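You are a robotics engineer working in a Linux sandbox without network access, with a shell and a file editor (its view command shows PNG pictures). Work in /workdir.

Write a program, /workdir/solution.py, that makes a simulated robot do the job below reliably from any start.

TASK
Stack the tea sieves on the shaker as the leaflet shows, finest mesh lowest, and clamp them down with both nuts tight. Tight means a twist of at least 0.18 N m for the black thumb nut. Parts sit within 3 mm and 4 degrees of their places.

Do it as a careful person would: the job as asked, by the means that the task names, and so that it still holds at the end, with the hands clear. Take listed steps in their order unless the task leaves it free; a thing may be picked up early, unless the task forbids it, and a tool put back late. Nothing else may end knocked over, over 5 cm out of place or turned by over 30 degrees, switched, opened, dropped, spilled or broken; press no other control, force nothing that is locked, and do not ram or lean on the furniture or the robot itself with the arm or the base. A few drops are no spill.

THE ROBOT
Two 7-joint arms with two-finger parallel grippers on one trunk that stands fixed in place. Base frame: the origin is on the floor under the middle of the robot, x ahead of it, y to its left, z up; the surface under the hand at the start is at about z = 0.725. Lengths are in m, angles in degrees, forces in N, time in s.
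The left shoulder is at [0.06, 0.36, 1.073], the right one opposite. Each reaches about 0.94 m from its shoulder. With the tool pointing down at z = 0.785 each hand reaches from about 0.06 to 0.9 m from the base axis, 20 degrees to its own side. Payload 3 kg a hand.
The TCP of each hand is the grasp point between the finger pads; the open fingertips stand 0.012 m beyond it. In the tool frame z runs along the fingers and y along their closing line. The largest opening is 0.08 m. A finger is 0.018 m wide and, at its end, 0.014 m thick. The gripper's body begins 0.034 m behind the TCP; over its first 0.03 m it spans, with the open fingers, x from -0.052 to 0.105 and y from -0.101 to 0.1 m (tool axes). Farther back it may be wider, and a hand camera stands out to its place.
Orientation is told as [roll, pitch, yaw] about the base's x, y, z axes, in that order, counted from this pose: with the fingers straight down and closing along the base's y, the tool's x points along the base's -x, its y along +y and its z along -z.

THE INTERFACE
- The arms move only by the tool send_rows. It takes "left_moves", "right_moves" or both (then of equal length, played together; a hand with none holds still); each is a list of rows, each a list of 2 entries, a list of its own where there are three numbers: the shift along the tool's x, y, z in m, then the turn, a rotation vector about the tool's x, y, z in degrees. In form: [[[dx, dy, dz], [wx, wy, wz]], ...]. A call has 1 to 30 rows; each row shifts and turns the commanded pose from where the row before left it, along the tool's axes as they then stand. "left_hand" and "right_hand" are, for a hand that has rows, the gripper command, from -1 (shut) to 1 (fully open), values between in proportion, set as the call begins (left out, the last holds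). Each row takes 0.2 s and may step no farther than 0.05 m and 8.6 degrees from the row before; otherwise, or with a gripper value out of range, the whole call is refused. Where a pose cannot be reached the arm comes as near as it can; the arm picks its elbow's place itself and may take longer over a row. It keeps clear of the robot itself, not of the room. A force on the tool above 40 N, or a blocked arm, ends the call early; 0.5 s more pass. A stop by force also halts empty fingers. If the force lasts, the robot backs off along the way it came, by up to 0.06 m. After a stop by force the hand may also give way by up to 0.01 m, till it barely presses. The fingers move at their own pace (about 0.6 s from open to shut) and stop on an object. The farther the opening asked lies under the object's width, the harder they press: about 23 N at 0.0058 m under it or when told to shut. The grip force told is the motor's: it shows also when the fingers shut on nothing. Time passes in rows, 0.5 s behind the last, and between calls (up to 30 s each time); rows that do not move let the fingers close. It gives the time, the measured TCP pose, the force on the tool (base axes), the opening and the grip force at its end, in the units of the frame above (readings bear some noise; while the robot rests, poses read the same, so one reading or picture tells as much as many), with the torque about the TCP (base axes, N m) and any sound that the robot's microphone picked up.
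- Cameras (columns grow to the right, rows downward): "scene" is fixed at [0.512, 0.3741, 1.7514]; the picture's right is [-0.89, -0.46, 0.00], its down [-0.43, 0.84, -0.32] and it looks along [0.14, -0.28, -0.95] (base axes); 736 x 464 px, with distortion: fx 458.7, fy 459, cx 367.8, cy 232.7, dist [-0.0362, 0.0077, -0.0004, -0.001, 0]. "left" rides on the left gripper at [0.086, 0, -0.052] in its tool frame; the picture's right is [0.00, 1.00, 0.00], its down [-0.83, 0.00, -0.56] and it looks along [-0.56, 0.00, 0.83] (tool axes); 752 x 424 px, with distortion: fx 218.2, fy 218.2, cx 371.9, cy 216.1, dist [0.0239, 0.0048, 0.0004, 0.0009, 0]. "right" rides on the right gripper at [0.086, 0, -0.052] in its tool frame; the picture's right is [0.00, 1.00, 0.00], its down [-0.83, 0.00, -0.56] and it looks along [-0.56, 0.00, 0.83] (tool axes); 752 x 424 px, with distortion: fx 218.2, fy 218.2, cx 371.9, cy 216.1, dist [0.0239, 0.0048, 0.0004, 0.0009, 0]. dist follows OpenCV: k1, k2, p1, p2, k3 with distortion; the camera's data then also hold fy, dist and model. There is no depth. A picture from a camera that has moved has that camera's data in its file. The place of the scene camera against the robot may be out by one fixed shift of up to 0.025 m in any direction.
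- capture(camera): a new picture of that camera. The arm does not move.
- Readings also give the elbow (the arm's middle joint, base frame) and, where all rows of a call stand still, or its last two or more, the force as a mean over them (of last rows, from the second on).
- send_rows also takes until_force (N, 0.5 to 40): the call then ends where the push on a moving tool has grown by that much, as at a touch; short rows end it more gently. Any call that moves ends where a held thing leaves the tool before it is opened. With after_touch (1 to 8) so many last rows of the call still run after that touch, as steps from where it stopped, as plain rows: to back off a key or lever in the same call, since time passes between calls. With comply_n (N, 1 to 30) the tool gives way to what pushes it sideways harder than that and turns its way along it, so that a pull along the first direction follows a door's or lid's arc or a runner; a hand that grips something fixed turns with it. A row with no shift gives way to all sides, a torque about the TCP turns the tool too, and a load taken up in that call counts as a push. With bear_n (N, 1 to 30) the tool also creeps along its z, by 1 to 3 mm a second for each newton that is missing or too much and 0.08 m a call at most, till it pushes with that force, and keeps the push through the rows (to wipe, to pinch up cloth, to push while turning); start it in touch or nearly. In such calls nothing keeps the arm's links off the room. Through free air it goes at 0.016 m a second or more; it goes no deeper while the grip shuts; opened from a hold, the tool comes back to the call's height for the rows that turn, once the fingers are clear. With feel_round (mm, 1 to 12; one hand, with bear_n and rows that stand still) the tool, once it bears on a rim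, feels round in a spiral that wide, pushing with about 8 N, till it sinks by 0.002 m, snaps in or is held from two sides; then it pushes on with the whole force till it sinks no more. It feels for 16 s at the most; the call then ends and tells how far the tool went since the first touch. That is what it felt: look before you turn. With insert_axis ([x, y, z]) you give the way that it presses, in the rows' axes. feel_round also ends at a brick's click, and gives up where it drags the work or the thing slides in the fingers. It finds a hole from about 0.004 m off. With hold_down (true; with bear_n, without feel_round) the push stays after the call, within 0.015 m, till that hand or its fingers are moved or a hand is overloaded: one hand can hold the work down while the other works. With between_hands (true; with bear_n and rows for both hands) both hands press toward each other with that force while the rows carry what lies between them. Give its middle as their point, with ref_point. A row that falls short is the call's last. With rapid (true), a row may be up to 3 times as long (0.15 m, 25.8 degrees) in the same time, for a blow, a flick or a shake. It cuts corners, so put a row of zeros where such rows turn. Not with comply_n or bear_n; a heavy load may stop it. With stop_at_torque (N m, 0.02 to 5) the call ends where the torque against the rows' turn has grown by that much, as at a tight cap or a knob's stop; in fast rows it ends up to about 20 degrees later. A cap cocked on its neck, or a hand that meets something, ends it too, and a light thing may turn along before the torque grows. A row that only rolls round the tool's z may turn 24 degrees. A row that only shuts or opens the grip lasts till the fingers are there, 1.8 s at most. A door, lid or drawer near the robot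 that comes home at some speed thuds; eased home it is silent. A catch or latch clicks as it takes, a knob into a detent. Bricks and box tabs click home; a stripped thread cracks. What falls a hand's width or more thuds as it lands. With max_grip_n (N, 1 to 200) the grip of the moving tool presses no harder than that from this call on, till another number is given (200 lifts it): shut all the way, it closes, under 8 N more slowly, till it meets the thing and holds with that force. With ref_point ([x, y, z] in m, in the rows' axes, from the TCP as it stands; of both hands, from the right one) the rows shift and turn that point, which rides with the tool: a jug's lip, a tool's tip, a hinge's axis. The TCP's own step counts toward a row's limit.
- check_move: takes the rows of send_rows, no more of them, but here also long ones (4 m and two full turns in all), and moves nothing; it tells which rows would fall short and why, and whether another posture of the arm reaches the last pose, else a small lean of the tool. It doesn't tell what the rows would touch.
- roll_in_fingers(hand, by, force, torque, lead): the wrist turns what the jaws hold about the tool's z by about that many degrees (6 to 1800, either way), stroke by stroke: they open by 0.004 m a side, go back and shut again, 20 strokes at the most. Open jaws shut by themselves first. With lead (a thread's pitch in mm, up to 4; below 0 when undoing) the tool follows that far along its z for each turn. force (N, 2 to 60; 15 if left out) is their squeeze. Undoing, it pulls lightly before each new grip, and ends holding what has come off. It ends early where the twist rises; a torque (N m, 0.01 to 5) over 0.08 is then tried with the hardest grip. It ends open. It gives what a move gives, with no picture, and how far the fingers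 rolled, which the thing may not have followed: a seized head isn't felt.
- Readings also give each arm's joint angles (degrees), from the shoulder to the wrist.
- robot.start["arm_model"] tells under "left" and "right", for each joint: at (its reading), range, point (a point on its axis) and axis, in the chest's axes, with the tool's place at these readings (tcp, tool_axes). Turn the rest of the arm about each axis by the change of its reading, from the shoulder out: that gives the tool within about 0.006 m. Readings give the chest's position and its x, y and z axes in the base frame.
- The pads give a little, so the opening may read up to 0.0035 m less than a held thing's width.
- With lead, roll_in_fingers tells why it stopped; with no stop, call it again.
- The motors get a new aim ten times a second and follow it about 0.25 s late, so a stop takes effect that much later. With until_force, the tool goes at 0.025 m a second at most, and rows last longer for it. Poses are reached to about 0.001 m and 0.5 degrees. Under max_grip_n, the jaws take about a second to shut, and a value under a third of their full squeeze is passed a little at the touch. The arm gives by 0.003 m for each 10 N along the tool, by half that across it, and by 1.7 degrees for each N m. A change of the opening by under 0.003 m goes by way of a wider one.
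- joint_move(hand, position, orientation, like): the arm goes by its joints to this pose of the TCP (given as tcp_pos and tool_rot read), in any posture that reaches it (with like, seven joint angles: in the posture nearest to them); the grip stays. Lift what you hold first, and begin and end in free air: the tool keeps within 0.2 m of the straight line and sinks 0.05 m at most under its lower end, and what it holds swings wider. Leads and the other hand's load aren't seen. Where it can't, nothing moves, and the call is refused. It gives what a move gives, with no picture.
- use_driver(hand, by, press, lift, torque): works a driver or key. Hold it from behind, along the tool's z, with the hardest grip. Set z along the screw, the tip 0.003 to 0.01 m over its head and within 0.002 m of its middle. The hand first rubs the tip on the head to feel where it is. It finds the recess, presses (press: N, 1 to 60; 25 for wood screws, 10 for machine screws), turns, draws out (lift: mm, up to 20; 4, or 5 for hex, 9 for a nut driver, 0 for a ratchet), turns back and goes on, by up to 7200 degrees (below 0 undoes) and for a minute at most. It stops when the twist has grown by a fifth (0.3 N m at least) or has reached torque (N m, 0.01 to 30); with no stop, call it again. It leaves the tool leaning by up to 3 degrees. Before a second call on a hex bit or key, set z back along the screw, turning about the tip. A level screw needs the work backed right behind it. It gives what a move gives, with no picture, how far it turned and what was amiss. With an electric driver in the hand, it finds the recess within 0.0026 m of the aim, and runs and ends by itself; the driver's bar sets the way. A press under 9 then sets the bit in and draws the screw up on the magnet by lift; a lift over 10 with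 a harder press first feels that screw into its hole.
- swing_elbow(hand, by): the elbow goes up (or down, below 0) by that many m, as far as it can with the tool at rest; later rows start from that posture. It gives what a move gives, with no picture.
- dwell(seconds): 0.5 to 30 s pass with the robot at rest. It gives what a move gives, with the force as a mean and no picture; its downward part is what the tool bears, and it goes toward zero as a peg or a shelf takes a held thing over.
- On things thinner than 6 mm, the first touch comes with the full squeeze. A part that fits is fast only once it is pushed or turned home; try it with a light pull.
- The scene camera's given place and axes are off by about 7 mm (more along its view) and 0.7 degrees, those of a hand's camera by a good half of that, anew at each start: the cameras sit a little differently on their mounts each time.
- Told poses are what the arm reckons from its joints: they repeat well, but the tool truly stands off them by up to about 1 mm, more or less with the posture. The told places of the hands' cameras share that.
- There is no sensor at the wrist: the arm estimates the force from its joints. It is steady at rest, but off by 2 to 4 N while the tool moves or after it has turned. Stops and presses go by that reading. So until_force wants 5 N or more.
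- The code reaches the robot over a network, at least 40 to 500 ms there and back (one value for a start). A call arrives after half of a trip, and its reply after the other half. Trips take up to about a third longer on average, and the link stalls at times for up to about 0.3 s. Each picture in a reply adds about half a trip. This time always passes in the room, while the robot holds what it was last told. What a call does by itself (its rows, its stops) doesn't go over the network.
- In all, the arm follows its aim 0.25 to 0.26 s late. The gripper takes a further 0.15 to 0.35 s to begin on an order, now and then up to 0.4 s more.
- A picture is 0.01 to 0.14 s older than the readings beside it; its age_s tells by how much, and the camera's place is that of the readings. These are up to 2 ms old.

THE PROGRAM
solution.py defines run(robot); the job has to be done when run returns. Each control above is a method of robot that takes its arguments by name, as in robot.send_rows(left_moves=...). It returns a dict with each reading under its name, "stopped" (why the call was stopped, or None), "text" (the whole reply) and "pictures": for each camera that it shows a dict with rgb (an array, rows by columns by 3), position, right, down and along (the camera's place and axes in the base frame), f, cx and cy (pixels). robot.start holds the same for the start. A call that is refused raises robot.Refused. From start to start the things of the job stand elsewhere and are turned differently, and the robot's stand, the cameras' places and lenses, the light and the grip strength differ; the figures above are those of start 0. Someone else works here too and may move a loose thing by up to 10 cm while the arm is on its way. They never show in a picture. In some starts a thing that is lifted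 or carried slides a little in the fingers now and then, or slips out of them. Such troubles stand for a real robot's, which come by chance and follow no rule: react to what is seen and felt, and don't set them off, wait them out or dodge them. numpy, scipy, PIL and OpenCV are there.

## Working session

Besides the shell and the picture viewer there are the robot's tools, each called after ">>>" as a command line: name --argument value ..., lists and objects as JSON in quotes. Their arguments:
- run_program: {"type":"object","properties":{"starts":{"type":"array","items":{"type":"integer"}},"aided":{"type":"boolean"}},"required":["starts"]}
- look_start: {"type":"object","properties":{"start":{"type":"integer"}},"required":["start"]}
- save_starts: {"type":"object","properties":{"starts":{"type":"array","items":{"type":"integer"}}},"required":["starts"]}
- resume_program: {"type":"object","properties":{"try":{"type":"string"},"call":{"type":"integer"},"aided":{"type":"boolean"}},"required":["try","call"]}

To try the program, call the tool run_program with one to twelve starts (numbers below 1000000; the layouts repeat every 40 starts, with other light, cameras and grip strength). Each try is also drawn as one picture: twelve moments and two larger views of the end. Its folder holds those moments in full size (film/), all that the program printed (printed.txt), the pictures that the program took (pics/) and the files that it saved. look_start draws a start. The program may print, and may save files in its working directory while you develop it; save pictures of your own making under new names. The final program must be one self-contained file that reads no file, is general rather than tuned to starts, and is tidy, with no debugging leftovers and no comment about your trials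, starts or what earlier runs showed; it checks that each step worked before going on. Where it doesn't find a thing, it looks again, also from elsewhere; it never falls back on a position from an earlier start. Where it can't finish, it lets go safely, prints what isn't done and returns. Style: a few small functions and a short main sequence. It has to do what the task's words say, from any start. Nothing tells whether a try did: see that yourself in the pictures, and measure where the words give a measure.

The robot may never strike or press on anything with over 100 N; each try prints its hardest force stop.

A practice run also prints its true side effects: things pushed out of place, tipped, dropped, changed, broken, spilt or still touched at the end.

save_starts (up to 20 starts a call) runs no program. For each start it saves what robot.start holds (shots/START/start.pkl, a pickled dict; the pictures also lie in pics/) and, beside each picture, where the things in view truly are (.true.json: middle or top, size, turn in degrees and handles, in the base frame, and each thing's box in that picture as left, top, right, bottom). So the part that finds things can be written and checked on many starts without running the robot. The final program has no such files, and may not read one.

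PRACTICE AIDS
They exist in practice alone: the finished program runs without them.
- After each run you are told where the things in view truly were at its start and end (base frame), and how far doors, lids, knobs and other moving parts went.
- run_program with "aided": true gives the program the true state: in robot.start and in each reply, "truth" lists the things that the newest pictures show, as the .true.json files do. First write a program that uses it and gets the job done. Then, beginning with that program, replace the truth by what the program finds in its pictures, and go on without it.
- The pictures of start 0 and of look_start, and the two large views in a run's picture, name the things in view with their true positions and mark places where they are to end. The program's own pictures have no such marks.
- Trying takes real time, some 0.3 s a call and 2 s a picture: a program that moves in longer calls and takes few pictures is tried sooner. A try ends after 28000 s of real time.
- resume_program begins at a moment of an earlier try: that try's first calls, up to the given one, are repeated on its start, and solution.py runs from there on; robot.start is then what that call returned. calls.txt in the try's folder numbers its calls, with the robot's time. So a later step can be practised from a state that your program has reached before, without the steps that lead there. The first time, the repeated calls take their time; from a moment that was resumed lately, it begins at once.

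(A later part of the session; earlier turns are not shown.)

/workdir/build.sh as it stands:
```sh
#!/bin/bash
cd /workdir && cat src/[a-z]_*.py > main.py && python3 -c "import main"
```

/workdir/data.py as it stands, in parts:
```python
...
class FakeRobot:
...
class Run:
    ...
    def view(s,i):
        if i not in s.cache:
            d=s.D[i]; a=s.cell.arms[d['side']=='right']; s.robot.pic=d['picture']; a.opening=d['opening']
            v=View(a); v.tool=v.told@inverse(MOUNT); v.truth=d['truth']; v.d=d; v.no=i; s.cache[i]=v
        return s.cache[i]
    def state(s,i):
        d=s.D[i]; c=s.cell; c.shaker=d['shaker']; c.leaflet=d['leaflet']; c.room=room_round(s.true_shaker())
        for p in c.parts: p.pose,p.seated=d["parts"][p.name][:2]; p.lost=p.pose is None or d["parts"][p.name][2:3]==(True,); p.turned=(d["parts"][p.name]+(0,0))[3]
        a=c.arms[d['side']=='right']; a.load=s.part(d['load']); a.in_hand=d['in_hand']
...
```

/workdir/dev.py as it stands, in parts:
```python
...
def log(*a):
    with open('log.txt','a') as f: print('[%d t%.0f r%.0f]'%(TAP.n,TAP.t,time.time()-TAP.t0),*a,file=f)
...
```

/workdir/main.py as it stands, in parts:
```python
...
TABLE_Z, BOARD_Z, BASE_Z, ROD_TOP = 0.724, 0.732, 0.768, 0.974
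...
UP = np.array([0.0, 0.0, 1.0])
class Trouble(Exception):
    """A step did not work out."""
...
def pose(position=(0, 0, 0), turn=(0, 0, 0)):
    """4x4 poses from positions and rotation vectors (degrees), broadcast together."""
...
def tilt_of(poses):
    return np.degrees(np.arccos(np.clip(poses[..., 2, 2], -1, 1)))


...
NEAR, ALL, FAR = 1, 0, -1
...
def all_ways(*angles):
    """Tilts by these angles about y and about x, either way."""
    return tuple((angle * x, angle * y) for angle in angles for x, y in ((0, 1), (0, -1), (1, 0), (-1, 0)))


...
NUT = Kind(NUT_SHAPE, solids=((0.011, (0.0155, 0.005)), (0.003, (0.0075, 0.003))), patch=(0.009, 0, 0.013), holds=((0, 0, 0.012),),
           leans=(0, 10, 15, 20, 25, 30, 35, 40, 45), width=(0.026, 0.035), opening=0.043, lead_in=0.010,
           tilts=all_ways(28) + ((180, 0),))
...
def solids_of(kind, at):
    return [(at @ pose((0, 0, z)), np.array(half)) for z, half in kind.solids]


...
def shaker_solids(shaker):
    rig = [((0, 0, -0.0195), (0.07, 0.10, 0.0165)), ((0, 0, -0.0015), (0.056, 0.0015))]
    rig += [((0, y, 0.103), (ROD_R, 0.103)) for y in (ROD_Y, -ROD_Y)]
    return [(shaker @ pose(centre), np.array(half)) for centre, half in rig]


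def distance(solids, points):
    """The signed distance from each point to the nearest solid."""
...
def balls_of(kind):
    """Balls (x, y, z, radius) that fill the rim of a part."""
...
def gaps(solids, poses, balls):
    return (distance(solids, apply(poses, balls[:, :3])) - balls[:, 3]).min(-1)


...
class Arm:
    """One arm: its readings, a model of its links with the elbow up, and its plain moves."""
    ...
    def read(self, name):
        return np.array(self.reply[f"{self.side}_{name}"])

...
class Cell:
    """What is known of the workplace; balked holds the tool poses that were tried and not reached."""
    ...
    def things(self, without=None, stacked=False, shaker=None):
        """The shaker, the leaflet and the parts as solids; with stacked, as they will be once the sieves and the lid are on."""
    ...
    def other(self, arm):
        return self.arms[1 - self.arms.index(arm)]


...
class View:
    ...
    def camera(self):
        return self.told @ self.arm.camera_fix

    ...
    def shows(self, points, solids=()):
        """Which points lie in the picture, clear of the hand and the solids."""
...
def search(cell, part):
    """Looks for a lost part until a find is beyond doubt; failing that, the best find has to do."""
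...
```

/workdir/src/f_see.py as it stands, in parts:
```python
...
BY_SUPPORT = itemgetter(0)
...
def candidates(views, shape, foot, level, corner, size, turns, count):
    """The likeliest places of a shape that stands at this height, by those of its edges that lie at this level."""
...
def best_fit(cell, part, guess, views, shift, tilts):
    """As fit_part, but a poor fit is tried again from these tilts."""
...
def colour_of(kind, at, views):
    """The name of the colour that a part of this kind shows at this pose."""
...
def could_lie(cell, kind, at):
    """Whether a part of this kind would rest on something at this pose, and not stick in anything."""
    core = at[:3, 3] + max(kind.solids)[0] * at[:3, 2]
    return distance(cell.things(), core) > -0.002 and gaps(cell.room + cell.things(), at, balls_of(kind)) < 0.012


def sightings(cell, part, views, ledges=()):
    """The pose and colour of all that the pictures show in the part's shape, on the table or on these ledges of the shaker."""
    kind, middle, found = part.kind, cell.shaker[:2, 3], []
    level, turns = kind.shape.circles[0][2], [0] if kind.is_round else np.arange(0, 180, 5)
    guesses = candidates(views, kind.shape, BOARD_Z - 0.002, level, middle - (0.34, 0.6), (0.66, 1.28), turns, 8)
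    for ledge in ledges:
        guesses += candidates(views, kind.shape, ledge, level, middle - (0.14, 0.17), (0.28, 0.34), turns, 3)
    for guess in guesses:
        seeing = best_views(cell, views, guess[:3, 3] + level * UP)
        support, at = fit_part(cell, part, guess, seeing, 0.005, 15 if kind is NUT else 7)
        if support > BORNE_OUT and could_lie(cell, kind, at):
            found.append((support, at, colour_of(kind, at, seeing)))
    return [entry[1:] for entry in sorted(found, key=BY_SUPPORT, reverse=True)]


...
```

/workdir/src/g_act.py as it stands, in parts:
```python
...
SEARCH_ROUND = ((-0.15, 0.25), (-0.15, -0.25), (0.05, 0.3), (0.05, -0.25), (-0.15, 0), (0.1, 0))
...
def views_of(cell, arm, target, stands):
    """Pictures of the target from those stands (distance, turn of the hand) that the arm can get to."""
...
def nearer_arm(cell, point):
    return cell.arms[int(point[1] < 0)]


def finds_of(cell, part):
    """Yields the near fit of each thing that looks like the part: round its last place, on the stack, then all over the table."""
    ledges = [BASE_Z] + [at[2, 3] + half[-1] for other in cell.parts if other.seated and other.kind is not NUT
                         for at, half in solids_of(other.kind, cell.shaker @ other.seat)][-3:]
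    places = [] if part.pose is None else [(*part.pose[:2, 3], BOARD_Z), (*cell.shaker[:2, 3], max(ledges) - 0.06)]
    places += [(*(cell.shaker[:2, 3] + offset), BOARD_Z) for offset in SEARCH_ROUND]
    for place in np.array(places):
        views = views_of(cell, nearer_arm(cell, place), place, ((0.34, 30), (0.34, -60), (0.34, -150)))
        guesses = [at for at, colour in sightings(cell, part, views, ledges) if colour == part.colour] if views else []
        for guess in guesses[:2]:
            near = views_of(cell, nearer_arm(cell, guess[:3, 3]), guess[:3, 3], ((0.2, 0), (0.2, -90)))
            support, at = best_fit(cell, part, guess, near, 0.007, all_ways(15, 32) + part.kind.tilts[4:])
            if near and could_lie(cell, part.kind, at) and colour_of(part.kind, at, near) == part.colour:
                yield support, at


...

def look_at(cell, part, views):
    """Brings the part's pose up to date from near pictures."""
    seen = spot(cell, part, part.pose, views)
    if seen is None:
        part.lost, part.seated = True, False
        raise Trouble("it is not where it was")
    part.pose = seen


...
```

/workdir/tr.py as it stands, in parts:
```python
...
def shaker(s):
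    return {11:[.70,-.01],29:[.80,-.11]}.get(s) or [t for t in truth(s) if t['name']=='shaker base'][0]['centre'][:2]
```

View /workdir/v/a.png

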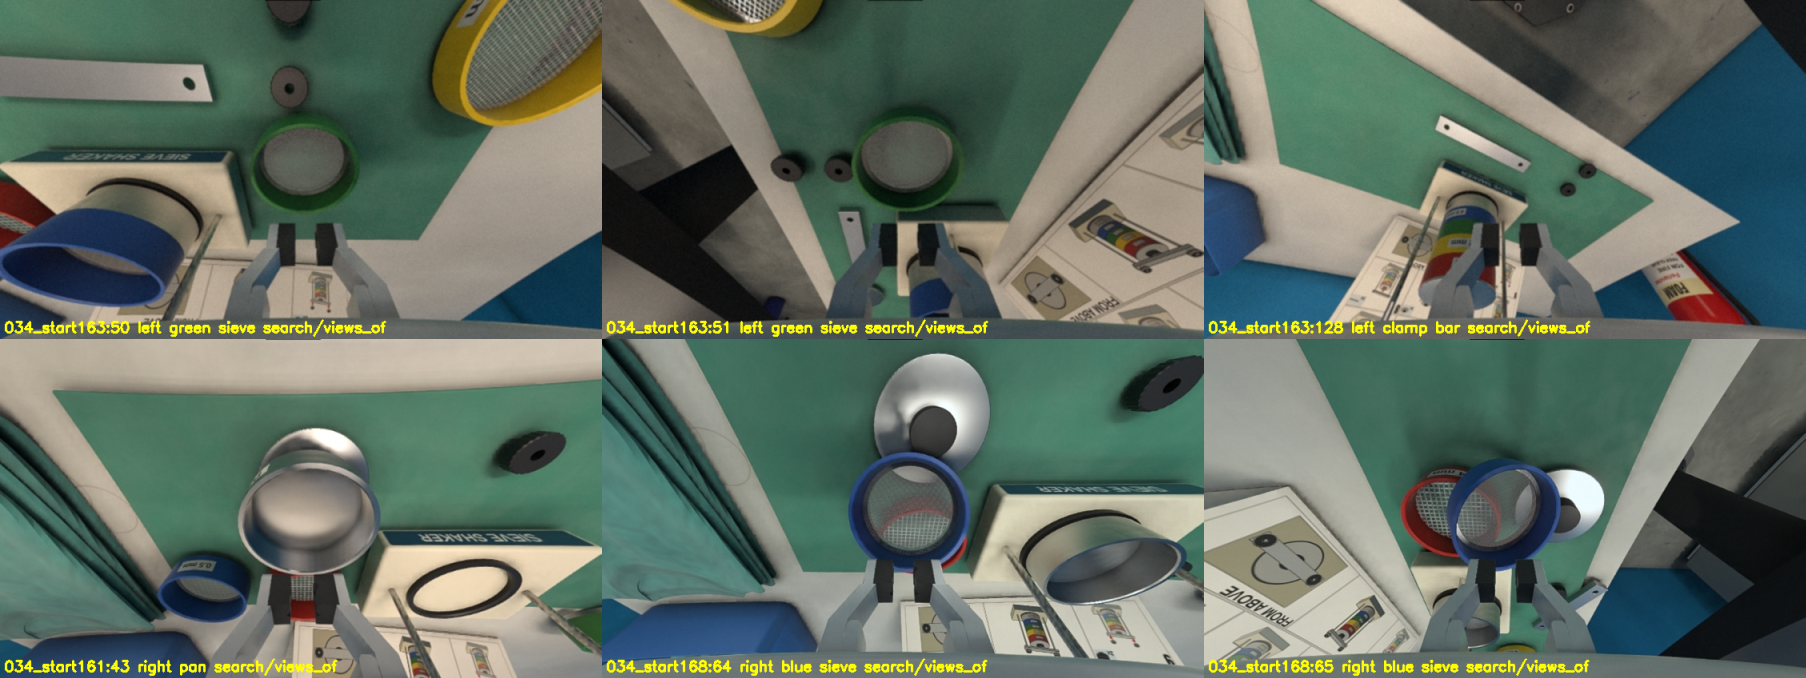

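```bash
cd /workdir; python3 - <<'E'
def sub(f,a,b):
    s=open(f).read(); assert s.count(a)==1,(f,a,s.count(a)); open(f,'w').write(s.replace(a,b))
F='src/f_see.py'
sub(F,'''    core = at[:3, 3] + max(kind.solids)[0] * at[:3, 2]
    return distance(cell.things(), core) > -0.002 and gaps(cell.room + cell.things(), at, balls_of(kind)) < 0.012
''','''    core, balls = at[:3, 3] + max(kind.solids)[0] * at[:3, 2], balls_of(kind)
    return (distance(cell.things(), core) > -0.002 and gaps(shaker_solids(cell.shaker)[:2], at, balls) > -0.008
            and gaps(cell.room + cell.things(), at, balls) < 0.015)
''')
sub(F,'''def sightings(cell, part, views, ledges=()):
    """The pose and colour of all that the pictures show in the part's shape, on the table or on these ledges of the shaker."""''','''def sightings(cell, part, views, heights=(0,), ledges=()):
    """The pose and colour of all that the pictures show in the part's shape: this high over the table, or on ledges of the shaker."""''')
sub(F,'''    guesses = candidates(views, kind.shape, BOARD_Z - 0.002, level, middle - (0.34, 0.6), (0.66, 1.28), turns, 8)
''','''    guesses = [guess for height in heights
               for guess in candidates(views, kind.shape, BOARD_Z - 0.002 + height, level, middle - (0.34, 0.6), (0.66, 1.28), turns, 8)]
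''')
E
./build.sh; cat > t18.py <<'E'
from data import *
import sys,glob,re
from multiprocessing import Pool
def load(d):
    R=Run.__new__(Run); R.dir=d; R.robot=FakeRobot(); R.cell=Cell(R.robot,[Arm(R.robot,'left'),Arm(R.robot,'right')]); R.D=[pickle.load(open(f,'rb')) for f in sorted(glob.glob(d+'/v*.pkl'))]; R.cache={}
    for a in R.cell.arms: a.rest=lambda:None
    return R
def cases(d):
    out=[]; far=None
    for l in open(d+'/log.txt'):
        m=re.search(r'sightings (.*) v(\d+) \[',l)
        if m: far=int(m.group(2)); name=m.group(1); out.append([name,far,[]])
        m=re.search(r'near (.*) \[(\d+), (\d+)\]',l)
        if m: out[-1][2].append((int(m.group(2)),int(m.group(3))))
    return out
def err(at,T):
    ctr=at[:3,3]+at[:3,2]*T[0]['size'][2]/2; return min(np.linalg.norm(ctr-t['centre']) for t in T)*1e3
def go(a):
    d,mode=a; R=load(d); c=R.cell; out=[]; seen={}
    for name,far,nears in cases(d):
        part=R.part(name); R.state(far); key=(name,part.pose.tobytes()); seen[key]=seen.get(key,0)+1
        if seen[key]>LIM: continue
        R.cache={k:v for k,v in R.cache.items() if k<10}
        V=[R.view(i) for i in range(far,min(far+3,len(R.D))) if R.D[i]['side']==R.D[far]['side']]
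        for i in [far]+[n[0] for n in nears]: R.view(i).arm.camera_fix=R.D[i]['fix']
        T=dev.things([v for v in V if v.truth],name)
        if not T: continue
        ledges = [BASE_Z] + [at[2, 3] + half[-1] for other in c.parts if other.seated and other.kind is not NUT for at, half in solids_of(other.kind, c.shaker @ other.seat)][-3:]
        sup={}; fp=main.fit_part
        def fp2(*a):
            r=fp(*a); sup[id(r[1])]=r[0]; keep.append(r); return r
        keep=[]; main.fit_part=fp2; t0=time.process_time(); S=[at for at,col in main.sightings(c,part,V,HEIGHTS,ledges) if col==part.colour]; main.fit_part=fp
        s='%s %s %s t%d z%.3f | %.0fs '%(d[-12:],far,name,T[0]['tilt'],T[0]['centre'][2],time.process_time()-t0)+' '.join('%.2f/%d'%(sup[id(at)],err(at,T)) for at in S[:3])
        good=[at for at in S[:2] if err(at,T)<40]
        for n in nears:
            N=[R.view(i) for i in n]
            if good and all(v.shows(good[0][None,:3,3]+.03*UP)[0] for v in N) and np.linalg.norm(N[0].camera[:3,3]-good[0][:3,3])<.24:
                s+='  NEAR'
                for f in VARS:
                    t0=time.process_time(); su,at=f(c,part,good[0],N,V); s+=' %.2f/%d/t%d%s'%(su,err(at,T),tilt_of(at),'' if could_lie(c,part.kind,at) and colour_of(part.kind,at,N)==part.colour else 'X')
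                break
        out.append(s)
    return out
LIM=4; HEIGHTS=(0,.02,.04)
def it(c,p,g,N,sh,n):
    best=(0,g)
    for _ in range(n):
        if best[0]<.62: best=max(best,best_fit(c,p,best[1],N,sh,all_ways(15,32)+p.kind.tilts[4:]),key=BY_SUPPORT)
    return best
VARS=[lambda c,p,g,N,V:it(c,p,g,N,.007,1),lambda c,p,g,N,V:it(c,p,g,N,.012,1),lambda c,p,g,N,V:it(c,p,g,N,.01,2)]
if __name__=='__main__':
    ds=[d for a in sys.argv[1:] for d in sorted(glob.glob('/workdir/runs/'+a))]
    with Pool(2) as p:
        for o in p.imap(go,[(d,0) for d in ds]): print('\n'.join(o),flush=True)
E
OMP_NUM_THREADS=1 timeout 2000 python3 t18.py '034*' > s1.txt 2>&1; cat s1.txt
```

```text
034_start160 19 pan t5 z0.758 | 3s 0.65/1 0.64/1  NEAR 0.67/1/t5 0.67/1/t5 0.67/1/t5
034_start160 29 blue sieve t0 z0.752 | 3s 0.66/0 0.66/0 0.32/389  NEAR 0.66/0/t0 0.66/0/t0 0.66/0/t0
034_start160 36 blue sieve t27 z0.771 | 3s 0.51/10 0.50/18  NEAR 0.65/0/t26 0.65/0/t26 0.64/0/t26
034_start160 41 blue sieve t27 z0.771 | 3s 0.43/19  NEAR 0.46/17/t23 0.69/0/t26 0.68/0/t26
034_start160 46 blue sieve t27 z0.771 | 3s 
034_start160 49 blue sieve t27 z0.771 | 3s 0.48/8 0.47/19  NEAR 0.67/0/t26 0.67/0/t26 0.67/0/t26
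034_start160 68 green sieve t0 z0.752 | 3s 0.57/3 0.37/10  NEAR 0.53/1/t0 0.56/1/t0 0.53/1/t0
034_start160 73 green sieve t0 z0.752 | 3s 0.49/5  NEAR 0.55/1/t0 0.55/1/t0 0.55/1/t0
034_start160 84 yellow sieve t6 z0.758 | 3s 0.69/1 0.62/8  NEAR 0.79/1/t6 0.79/1/t6 0.78/1/t6
034_start160 95 red sieve t2 z0.753 | 3s 0.70/0 0.69/0  NEAR 0.73/0/t1 0.73/0/t1 0.73/0/t1
034_start160 106 lid t8 z0.754 | 3s 0.77/1 0.77/1  NEAR 0.72/1/t8 0.72/1/t8 0.72/1/t8
034_start160 117 clamp bar t0 z0.738 | 7s 0.70/1 0.63/327 0.58/270  NEAR 0.75/1/t0 0.75/1/t0 0.75/1/t0
034_start160 128 left nut t0 z0.741 | 3s 0.71/1  NEAR 0.69/1/t1 0.69/1/t1 0.69/1/t1
034_start160 139 right nut t0 z0.973 | 3s 0.72/1  NEAR 0.70/2/t3 0.70/2/t3 0.70/2/t3
034_start161 23 pan t0 z0.773 | 3s 0.72/1 0.72/1
034_start161 26 pan t0 z0.773 | 3s 0.60/2
034_start161 29 pan t0 z0.773 | 3s 0.30/103
034_start161 32 pan t0 z0.773 | 3s 0.68/1 0.68/1
034_start163 19 pan t12 z0.771 | 3s 0.65/2 0.40/22 0.33/12
034_start163 25 pan t12 z0.771 | 3s 0.64/2 0.40/18 0.35/168  NEAR 0.65/0/t12 0.65/0/t12 0.65/0/t12
034_start163 36 blue sieve t23 z0.774 | 3s 
034_start163 47 green sieve t0 z0.752 | 3s 0.50/5 0.35/13  NEAR 0.45/4/t3 0.45/4/t3 0.42/8/t4
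034_start163 52 green sieve t0 z0.752 | 3s 0.53/4  NEAR 0.44/4/t3 0.44/4/t3 0.45/4/t3
034_start163 57 green sieve t0 z0.752 | 3s 0.47/4  NEAR 0.43/4/t3 0.43/4/t3 0.44/4/t3
034_start163 62 green sieve t0 z0.752 | 3s 0.51/7  NEAR 0.42/3/t3 0.41/8/t4 0.42/3/t3
034_start163 91 yellow sieve t4 z0.765 | 3s 0.70/1 0.54/8 0.37/16  NEAR 0.74/1/t3 0.74/1/t3 0.74/1/t3
034_start163 102 red sieve t0 z0.752 | 3s 0.71/0 0.70/0  NEAR 0.76/0/t0 0.76/0/t0 0.76/0/t0
034_start163 108 red sieve t0 z0.752 | 3s 0.74/0 0.74/0  NEAR 0.73/0/t0 0.73/0/t0 0.74/0/t0
034_start163 119 lid t6 z0.753 | 3s 0.74/2 0.74/2  NEAR 0.79/1/t6 0.79/1/t6 0.79/1/t6
034_start163 128 clamp bar t0 z0.738 | 6s 0.66/2 0.60/2 0.54/303  NEAR 0.72/2/t0 0.72/2/t0 0.71/2/t0
034_start163 135 clamp bar t0 z0.738 | 7s 0.67/4 0.67/287 0.54/3  NEAR 0.70/2/t3 0.69/2/t3 0.70/2/t3
034_start163 147 left nut t0 z0.741 | 3s 0.62/2  NEAR 0.64/2/t1 0.64/2/t1 0.64/2/t1
034_start163 158 right nut t0 z0.741 | 3s 0.68/2 0.48/288  NEAR 0.67/2/t0 0.67/2/t1 0.67/2/t1
034_start164 23 pan t20 z0.767 | 3s 0.55/14 0.53/4 0.35/327  NEAR 0.59/1/t21 0.59/1/t21 0.62/1/t21
034_start164 36 blue sieve t28 z0.771 | 3s 0.31/19 0.31/20  NEAR 0.72/1/t27 0.71/1/t27 0.72/1/t27
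034_start164 49 green sieve t180 z0.752 | 3s 
034_start164 52 green sieve t180 z0.752 | 3s 0.38/26
034_start164 55 green sieve t180 z0.752 | 3s 
034_start164 58 green sieve t180 z0.752 | 3s 
034_start168 19 pan t8 z0.758 | 2s 0.71/1 0.70/1  NEAR 0.61/1/t7 0.61/1/t7 0.61/1/t7
034_start168 30 blue sieve t27 z0.771 | 3s 0.43/5 0.38/23  NEAR 0.65/1/t27 0.65/1/t27 0.65/1/t27
034_start168 35 blue sieve t27 z0.771 | 3s 0.38/19 0.30/8  NEAR 0.60/0/t32 0.60/0/t32 0.63/0/t32
034_start168 40 blue sieve t27 z0.771 | 2s 
034_start168 43 blue sieve t27 z0.771 | 2s 0.51/4 0.51/21 0.43/7  NEAR 0.66/1/t27 0.66/1/t27 0.66/1/t27
034_start168 58 blue sieve t24 z0.780 | 2s 0.49/14 0.41/3
034_start168 61 blue sieve t24 z0.780 | 3s 0.42/13 0.40/21  NEAR 0.68/0/t24 0.67/0/t24 0.68/0/t24
034_start168 66 blue sieve t24 z0.780 | 3s 
034_start168 69 blue sieve t24 z0.780 | 3s 0.46/16 0.39/7 0.39/27  NEAR 0.45/16/t16 0.48/7/t21 0.69/0/t23
034_start168 94 blue sieve t25 z0.778 | 3s 0.46/11 0.40/27 0.38/5  NEAR 0.68/1/t24 0.68/1/t24 0.68/1/t24
034_start168 99 blue sieve t25 z0.778 | 3s 0.60/1 0.35/10
034_start168 102 blue sieve t25 z0.778 | 3s 
034_start168 105 blue sieve t25 z0.778 | 3s 0.50/7 0.41/27 0.40/3  NEAR 0.65/1/t24 0.65/1/t24 0.65/1/t24
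034_start169 15 pan t0 z0.773 | 2s 0.74/0 0.41/13
034_start169 18 pan t0 z0.773 | 2s 0.59/3 0.41/15 0.35/223
034_start169 25 pan t0 z0.773 | 2s 0.62/2 0.47/13 0.45/30  NEAR 0.63/0/t0 0.63/0/t0 0.63/0/t0
034_start169 33 pan t0 z0.773 | 1s 0.49/28 0.40/223 0.38/157  NEAR 0.33/17/t20X 0.42/4/t0 0.59/0/t0
```

```bash
cd /workdir; python3 - <<'E'
def sub(f,a,b):
    s=open(f).read(); assert s.count(a)==1,(f,a,s.count(a)); open(f,'w').write(s.replace(a,b))
F='src/f_see.py'
sub(F,'''    return [entry[1:] for entry in sorted(found, key=BY_SUPPORT, reverse=True)]
''','''    found.sort(key=BY_SUPPORT, reverse=True)
    return [(at, colour) for i, (_, at, colour) in enumerate(found)
            if all(np.linalg.norm((at - better)[:3, 3]) > 0.025 or colour != other for _, better, other in found[:i])]
''')
G='src/g_act.py'
s=open(G).read()
a=s.index('def finds_of('); b=s.index('def look_at(')
s=s[:a]+'''def lookalikes(cell, part):
    """Yields the poses of what looks like the part: round its last place, on the stack, then all over the table."""
    ledges = [BASE_Z] + [at[2, 3] + half[-1] for other in cell.parts if other.seated and other.kind is not NUT
                         for at, half in solids_of(other.kind, cell.shaker @ other.seat)][-3:]
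    places = [] if part.pose is None else [(*part.pose[:2, 3], BOARD_Z), (*cell.shaker[:2, 3], max(ledges) - 0.06)]
    places += [(*(cell.shaker[:2, 3] + offset), BOARD_Z) for offset in SEARCH_ROUND]
    for place in np.array(places):
        views = views_of(cell, nearer_arm(cell, place), place, ((0.34, 30), (0.34, -60), (0.34, -150)))
        if views:
            yield from [at for at, colour in sightings(cell, part, views, (0, 0.02, 0.04), ledges) if colour == part.colour][:2]


def near_fit(cell, part, guess):
    """How well near pictures from two sides bear out the part about there, however it is tilted, and its pose."""
    views = views_of(cell, nearer_arm(cell, guess[:3, 3]), guess[:3, 3], ((0.2, 0), (0.2, -90)))
    best = (0, guess)
    for _ in range(2):
        best = max(best, best_fit(cell, part, best[1], views, 0.01, all_ways(15, 32) + part.kind.tilts), key=BY_SUPPORT)
    is_it = views and could_lie(cell, part.kind, best[1]) and colour_of(part.kind, best[1], views) == part.colour
    return best if is_it else (0, guess)


def search(cell, part):
    """Looks for a lost part until a find is beyond doubt; failing that, the best find has to do."""
    best = (0.38, None)
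    for guess in lookalikes(cell, part):
        best = max(best, near_fit(cell, part, guess), key=BY_SUPPORT)
        if best[0] > 0.53:
            break
    if best[1] is None:
        raise Trouble(f"the {part.name} is not in sight")
    part.pose, part.lost = best[1], False


'''+s[b:]
open(G,'w').write(s)
E
./build.sh; cat solution.py
```

```text
import sys; sys.path.insert(0,'/workdir')
import main, dev
def run(robot):
    r=dev.install(robot); dev.inject(1,[p.name for p in main.kit()],.1,.6)
    main.run_down=main.seat; main.tighten=main.straighten=lambda c,p:None
    main.run(r)
```

>>> run_program --starts '[161,164,168,169,171,174]' --aided true

```text
start 161: the program ran to its end; ended at 1323 s after 731 calls; force stops 0; side effects: none; picture: runs/035_start161/film.png
truly, at the start (base frame, m): sieve pan middle [0.475, -0.37, 0.752], turned -90.0 degrees; blue sieve middle [0.62, -0.37, 0.752], turned -90.0 degrees; green sieve middle [0.72, 0.242, 0.75], turned -90.0 degrees; yellow sieve middle [0.4, 0.27, 0.75], turned 133.0 degrees; red sieve middle [0.62, -0.24, 0.752], turned -90.0 degrees; sieve lid middle [0.475, -0.235, 0.747], turned -90.0 degrees; clamp bar middle [0.395, -0.033, 0.737], turned 81.0 degrees; black thumb nut middle [0.712, 0.13, 0.734], turned -82.0 degrees; black thumb nut middle [0.575, 0.388, 0.733], turned -3.0 degrees; shaker base middle [0.6, -0.06, 0.854], turned -90.0 degrees; sieve set board middle [0.55, -0.06, 0.729], turned -90.0 degrees
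truly, at the end (base frame, m): sieve pan middle [0.6, -0.06, 0.788], turned -21.0 degrees; blue sieve middle [0.6, -0.059, 0.818], turned -1.0 degrees; green sieve middle [0.6, -0.059, 0.848], turned -112.0 degrees; yellow sieve middle [0.6, -0.06, 0.878], turned 103.0 degrees; red sieve middle [0.6, -0.06, 0.908], turned -67.0 degrees; sieve lid middle [0.599, -0.06, 0.933], turned -82.0 degrees; clamp bar middle [0.599, -0.059, 0.953], turned 90.0 degrees; black thumb nut middle [0.759, 0.043, 0.733], turned -133.0 degrees; black thumb nut middle [0.619, 0.37, 0.733], turned -67.0 degrees
right nut: it is not where it was
pan: injected drop
pan: it slipped out of the fingers
blue sieve: injected drop
green sieve: injected drop
yellow sieve: injected drop
red sieve: it slipped out of the fingers
lid: injected drop
lid: it slipped out of the fingers
clamp bar: injected drop
left nut: injected drop
left nut: no hand can take it to its place
left nut: no hand can take it to its place
left nut: no hand can take it to its place
left nut: no hand can take it to its place
left nut: no hand can take it to its place
left nut: no hand can take it to its place
left nut: no hand can take it to its place
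Not done (gave up on the left nut): left nut, right nut

start 164: the program ran to its end; ended at 1142 s after 725 calls; force stops 0; side effects: none; picture: runs/035_start164/film.png
truly, at the start (base frame, m): sieve pan middle [0.625, -0.37, 0.752], turned -90.0 degrees; blue sieve middle [0.77, -0.37, 0.752], turned -90.0 degrees; green sieve middle [0.862, 0.245, 0.75], turned 3.0 degrees; yellow sieve middle [0.614, 0.321, 0.75], turned 71.0 degrees; red sieve middle [0.77, -0.24, 0.752], turned -90.0 degrees; sieve lid middle [0.625, -0.235, 0.747], turned -90.0 degrees; clamp bar middle [0.526, -0.24, 0.73], turned -89.0 degrees; black thumb nut middle [0.821, 0.126, 0.741], turned -38.0 degrees; black thumb nut middle [0.705, 0.082, 0.741], turned 148.0 degrees; shaker base middle [0.75, -0.06, 0.854], turned -90.0 degrees; sieve set board middle [0.7, -0.06, 0.729], turned -90.0 degrees
truly, at the end (base frame, m): sieve pan middle [0.751, -0.06, 0.788], turned -12.0 degrees; blue sieve middle [0.751, -0.06, 0.818], turned -25.0 degrees; green sieve middle [0.751, -0.059, 0.848], turned -44.0 degrees; yellow sieve middle [0.752, -0.06, 0.878], turned 1.0 degrees; red sieve middle [0.752, -0.06, 0.908], turned -69.0 degrees; sieve lid middle [0.752, -0.059, 0.933], turned -72.0 degrees; clamp bar middle [0.751, -0.06, 0.953], turned -90.0 degrees; black thumb nut middle [0.75, 0.016, 0.973], turned -24.0 degrees; black thumb nut middle [0.75, -0.136, 0.973], turned 138.0 degrees
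pan: injected drop
blue sieve: injected drop
green sieve: injected drop
yellow sieve: injected drop
red sieve: injected drop
lid: it is not where it was
lid: injected drop
clamp bar: it slipped out of the fingers
clamp bar: injected drop
left nut: injected drop
right nut: injected drop
Done: the sieves are stacked and both nuts are tight.

start 168: the program ran to its end; ended at 1123 s after 720 calls; force stops 0; side effects: none; picture: runs/035_start168/film.png
truly, at the start (base frame, m): sieve pan middle [0.589, -0.364, 0.752], turned 92.0 degrees; blue sieve middle [0.77, -0.37, 0.752], turned -90.0 degrees; green sieve middle [0.86, 0.28, 0.749], turned -82.0 degrees; yellow sieve middle [0.659, 0.226, 0.752], turned 16.0 degrees; red sieve middle [0.748, -0.237, 0.752], turned -2.0 degrees; sieve lid middle [0.625, -0.235, 0.747], turned -90.0 degrees; clamp bar middle [0.569, 0.002, 0.738], turned -120.0 degrees; black thumb nut middle [0.54, -0.14, 0.734], turned -79.0 degrees; black thumb nut middle [0.808, 0.117, 0.741], turned 152.0 degrees; sieve set board middle [0.7, -0.06, 0.729], turned -90.0 degrees; shaker base middle [0.75, -0.06, 0.854], turned -90.0 degrees
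truly, at the end (base frame, m): sieve pan middle [0.75, -0.06, 0.788], turned 103.0 degrees; blue sieve middle [0.75, -0.06, 0.818], turned -41.0 degrees; green sieve middle [0.75, -0.06, 0.848], turned -113.0 degrees; yellow sieve middle [0.75, -0.06, 0.878], turned -15.0 degrees; red sieve middle [0.751, -0.06, 0.908], turned 27.0 degrees; sieve lid middle [0.751, -0.061, 0.933], turned -92.0 degrees; clamp bar middle [0.75, -0.06, 0.953], turned -90.0 degrees; black thumb nut middle [0.675, -0.22, 0.741], turned -142.0 degrees; black thumb nut middle [0.75, 0.016, 0.973], turned 138.0 degrees
pan: injected drop
blue sieve: injected drop
green sieve: injected drop
yellow sieve: it is not where it was
yellow sieve: injected drop
red sieve: injected drop
lid: injected drop
clamp bar: injected drop
left nut: injected drop
right nut: it is not where it was
right nut: injected drop
right nut: it lies otherwise than was thought
right nut: it lies otherwise than was thought
right nut: it lies otherwise than was thought
right nut: it does not sit right
right nut: it does not sit right
right nut: it does not sit right
Not done (gave up on the right nut): left nut, right nut

start 169: the program ran to its end; ended at 945 s after 604 calls; force stops 0; side effects: sieve bar was dropped, not set down; sieve yellow was dropped, not set down; sieve lid was dropped, not set down; picture: runs/035_start169/film.png
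truly, at the start (base frame, m): sieve pan middle [0.625, -0.22, 0.752], turned -90.0 degrees; blue sieve middle [0.77, -0.22, 0.752], turned -90.0 degrees; green sieve middle [0.77, 0.475, 0.75], turned 170.0 degrees; yellow sieve middle [0.598, 0.318, 0.752], turned 21.0 degrees; red sieve middle [0.77, -0.09, 0.752], turned -90.0 degrees; sieve lid middle [0.625, -0.085, 0.747], turned -90.0 degrees; clamp bar middle [0.582, 0.123, 0.738], turned 145.0 degrees; black thumb nut middle [0.847, 0.37, 0.741], turned -98.0 degrees; black thumb nut middle [0.729, 0.228, 0.741], turned 41.0 degrees; sieve set board middle [0.7, 0.09, 0.729], turned -90.0 degrees; shaker base middle [0.75, 0.09, 0.854], turned -90.0 degrees
truly, at the end (base frame, m): sieve pan middle [0.75, 0.091, 0.788], turned -64.0 degrees; blue sieve middle [0.75, 0.091, 0.818], turned -11.0 degrees; green sieve middle [0.751, 0.091, 0.848], turned 113.0 degrees; yellow sieve middle [0.751, 0.09, 0.878], turned 10.0 degrees; red sieve middle [0.751, 0.091, 0.908], turned -29.0 degrees; sieve lid middle [0.751, 0.092, 0.933], turned -74.0 degrees; clamp bar middle [0.749, 0.09, 0.953], turned 90.0 degrees; black thumb nut middle [0.75, 0.166, 0.973], turned -125.0 degrees; black thumb nut middle [0.75, 0.014, 0.973], turned 50.0 degrees
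pan: injected drop
blue sieve: injected drop
green sieve: injected drop
yellow sieve: injected drop
red sieve: injected drop
lid: injected drop
clamp bar: injected drop
clamp bar: it slipped out of the fingers
clamp bar: it slipped out of the fingers
left nut: injected drop
right nut: injected drop
Done: the sieves are stacked and both nuts are tight.

start 171: the program ran to its end; ended at 1727 s after 922 calls; force stops 0; side effects: none; picture: runs/035_start171/film.png
truly, at the start (base frame, m): sieve pan middle [0.59, -0.319, 0.752], turned -7.0 degrees; blue sieve middle [0.72, -0.32, 0.752], turned -90.0 degrees; green sieve middle [0.808, 0.329, 0.749], turned 51.0 degrees; yellow sieve middle [0.541, 0.306, 0.752], turned -171.0 degrees; red sieve middle [0.72, -0.19, 0.752], turned -90.0 degrees; sieve lid middle [0.532, -0.177, 0.747], turned -179.0 degrees; clamp bar middle [0.519, -0.004, 0.738], turned -102.0 degrees; black thumb nut middle [0.49, 0.14, 0.734], turned -95.0 degrees; black thumb nut middle [0.611, 0.14, 0.741], turned 141.0 degrees; folded teal t-shirt middle [0.674, -0.569, 0.754], turned -89.0 degrees; shaker base middle [0.7, -0.01, 0.854], turned -90.0 degrees; sieve set board middle [0.65, -0.01, 0.729], turned -90.0 degrees; folded teal t-shirt middle [0.691, -0.564, 0.734], turned -91.0 degrees
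truly, at the end (base frame, m): sieve pan middle [0.7, -0.01, 0.788], turned 49.0 degrees; blue sieve middle [0.7, -0.01, 0.818], turned -2.0 degrees; green sieve middle [0.701, -0.01, 0.848], turned 29.0 degrees; yellow sieve middle [0.701, -0.01, 0.878], turned 122.0 degrees; red sieve middle [0.701, -0.01, 0.908], turned -44.0 degrees; sieve lid middle [0.701, -0.011, 0.933], turned -169.0 degrees; clamp bar middle [0.701, -0.01, 0.953], turned -90.0 degrees; black thumb nut middle [0.572, -0.07, 0.748], turned -90.0 degrees; black thumb nut middle [0.7, 0.066, 0.973], turned 143.0 degrees
pan: injected drop
blue sieve: injected drop
green sieve: injected drop
yellow sieve: injected drop
red sieve: injected drop
lid: injected drop
clamp bar: injected drop
left nut: injected drop
right nut: it is not where it was
right nut: no hand can take it to its place
right nut: no hand can take it to its place
Not done (the right nut is not in sight): left nut, right nut

start 174: the program ran to its end; ended at 1078 s after 677 calls; force stops 0; side effects: none; picture: runs/035_start174/film.png
truly, at the start (base frame, m): sieve pan middle [0.675, -0.37, 0.752], turned -90.0 degrees; blue sieve middle [0.82, -0.37, 0.752], turned -90.0 degrees; green sieve middle [0.805, 0.34, 0.749], turned 66.0 degrees; yellow sieve middle [0.657, 0.282, 0.752], turned 4.0 degrees; red sieve middle [0.82, -0.24, 0.752], turned -90.0 degrees; sieve lid middle [0.675, -0.235, 0.747], turned -90.0 degrees; clamp bar middle [0.574, 0.062, 0.73], turned 89.0 degrees; black thumb nut middle [0.63, -0.148, 0.741], turned 20.0 degrees; black thumb nut middle [0.589, 0.192, 0.734], turned -77.0 degrees; sieve set board middle [0.75, -0.06, 0.729], turned -90.0 degrees; shaker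 base middle [0.8, -0.06, 0.854], turned -90.0 degrees
truly, at the end (base frame, m): sieve pan middle [0.801, -0.06, 0.788], turned -44.0 degrees; blue sieve middle [0.8, -0.06, 0.818], turned 46.0 degrees; green sieve middle [0.8, -0.059, 0.848], turned -58.0 degrees; yellow sieve middle [0.8, -0.06, 0.878], turned -31.0 degrees; red sieve middle [0.8, -0.06, 0.908], turned -75.0 degrees; sieve lid middle [0.8, -0.06, 0.933], turned -93.0 degrees; clamp bar middle [0.8, -0.061, 0.953], turned -90.0 degrees; black thumb nut middle [0.8, -0.136, 0.973], turned 104.0 degrees; black thumb nut middle [0.8, 0.016, 0.973], turned -158.0 degrees
pan: it is not where it was
pan: injected drop
blue sieve: injected drop
green sieve: injected drop
yellow sieve: injected drop
red sieve: injected drop
lid: injected drop
clamp bar: injected drop
left nut: it is not where it was
left nut: injected drop
right nut: injected drop
Done: the sieves are stacked and both nuts are tight.
```

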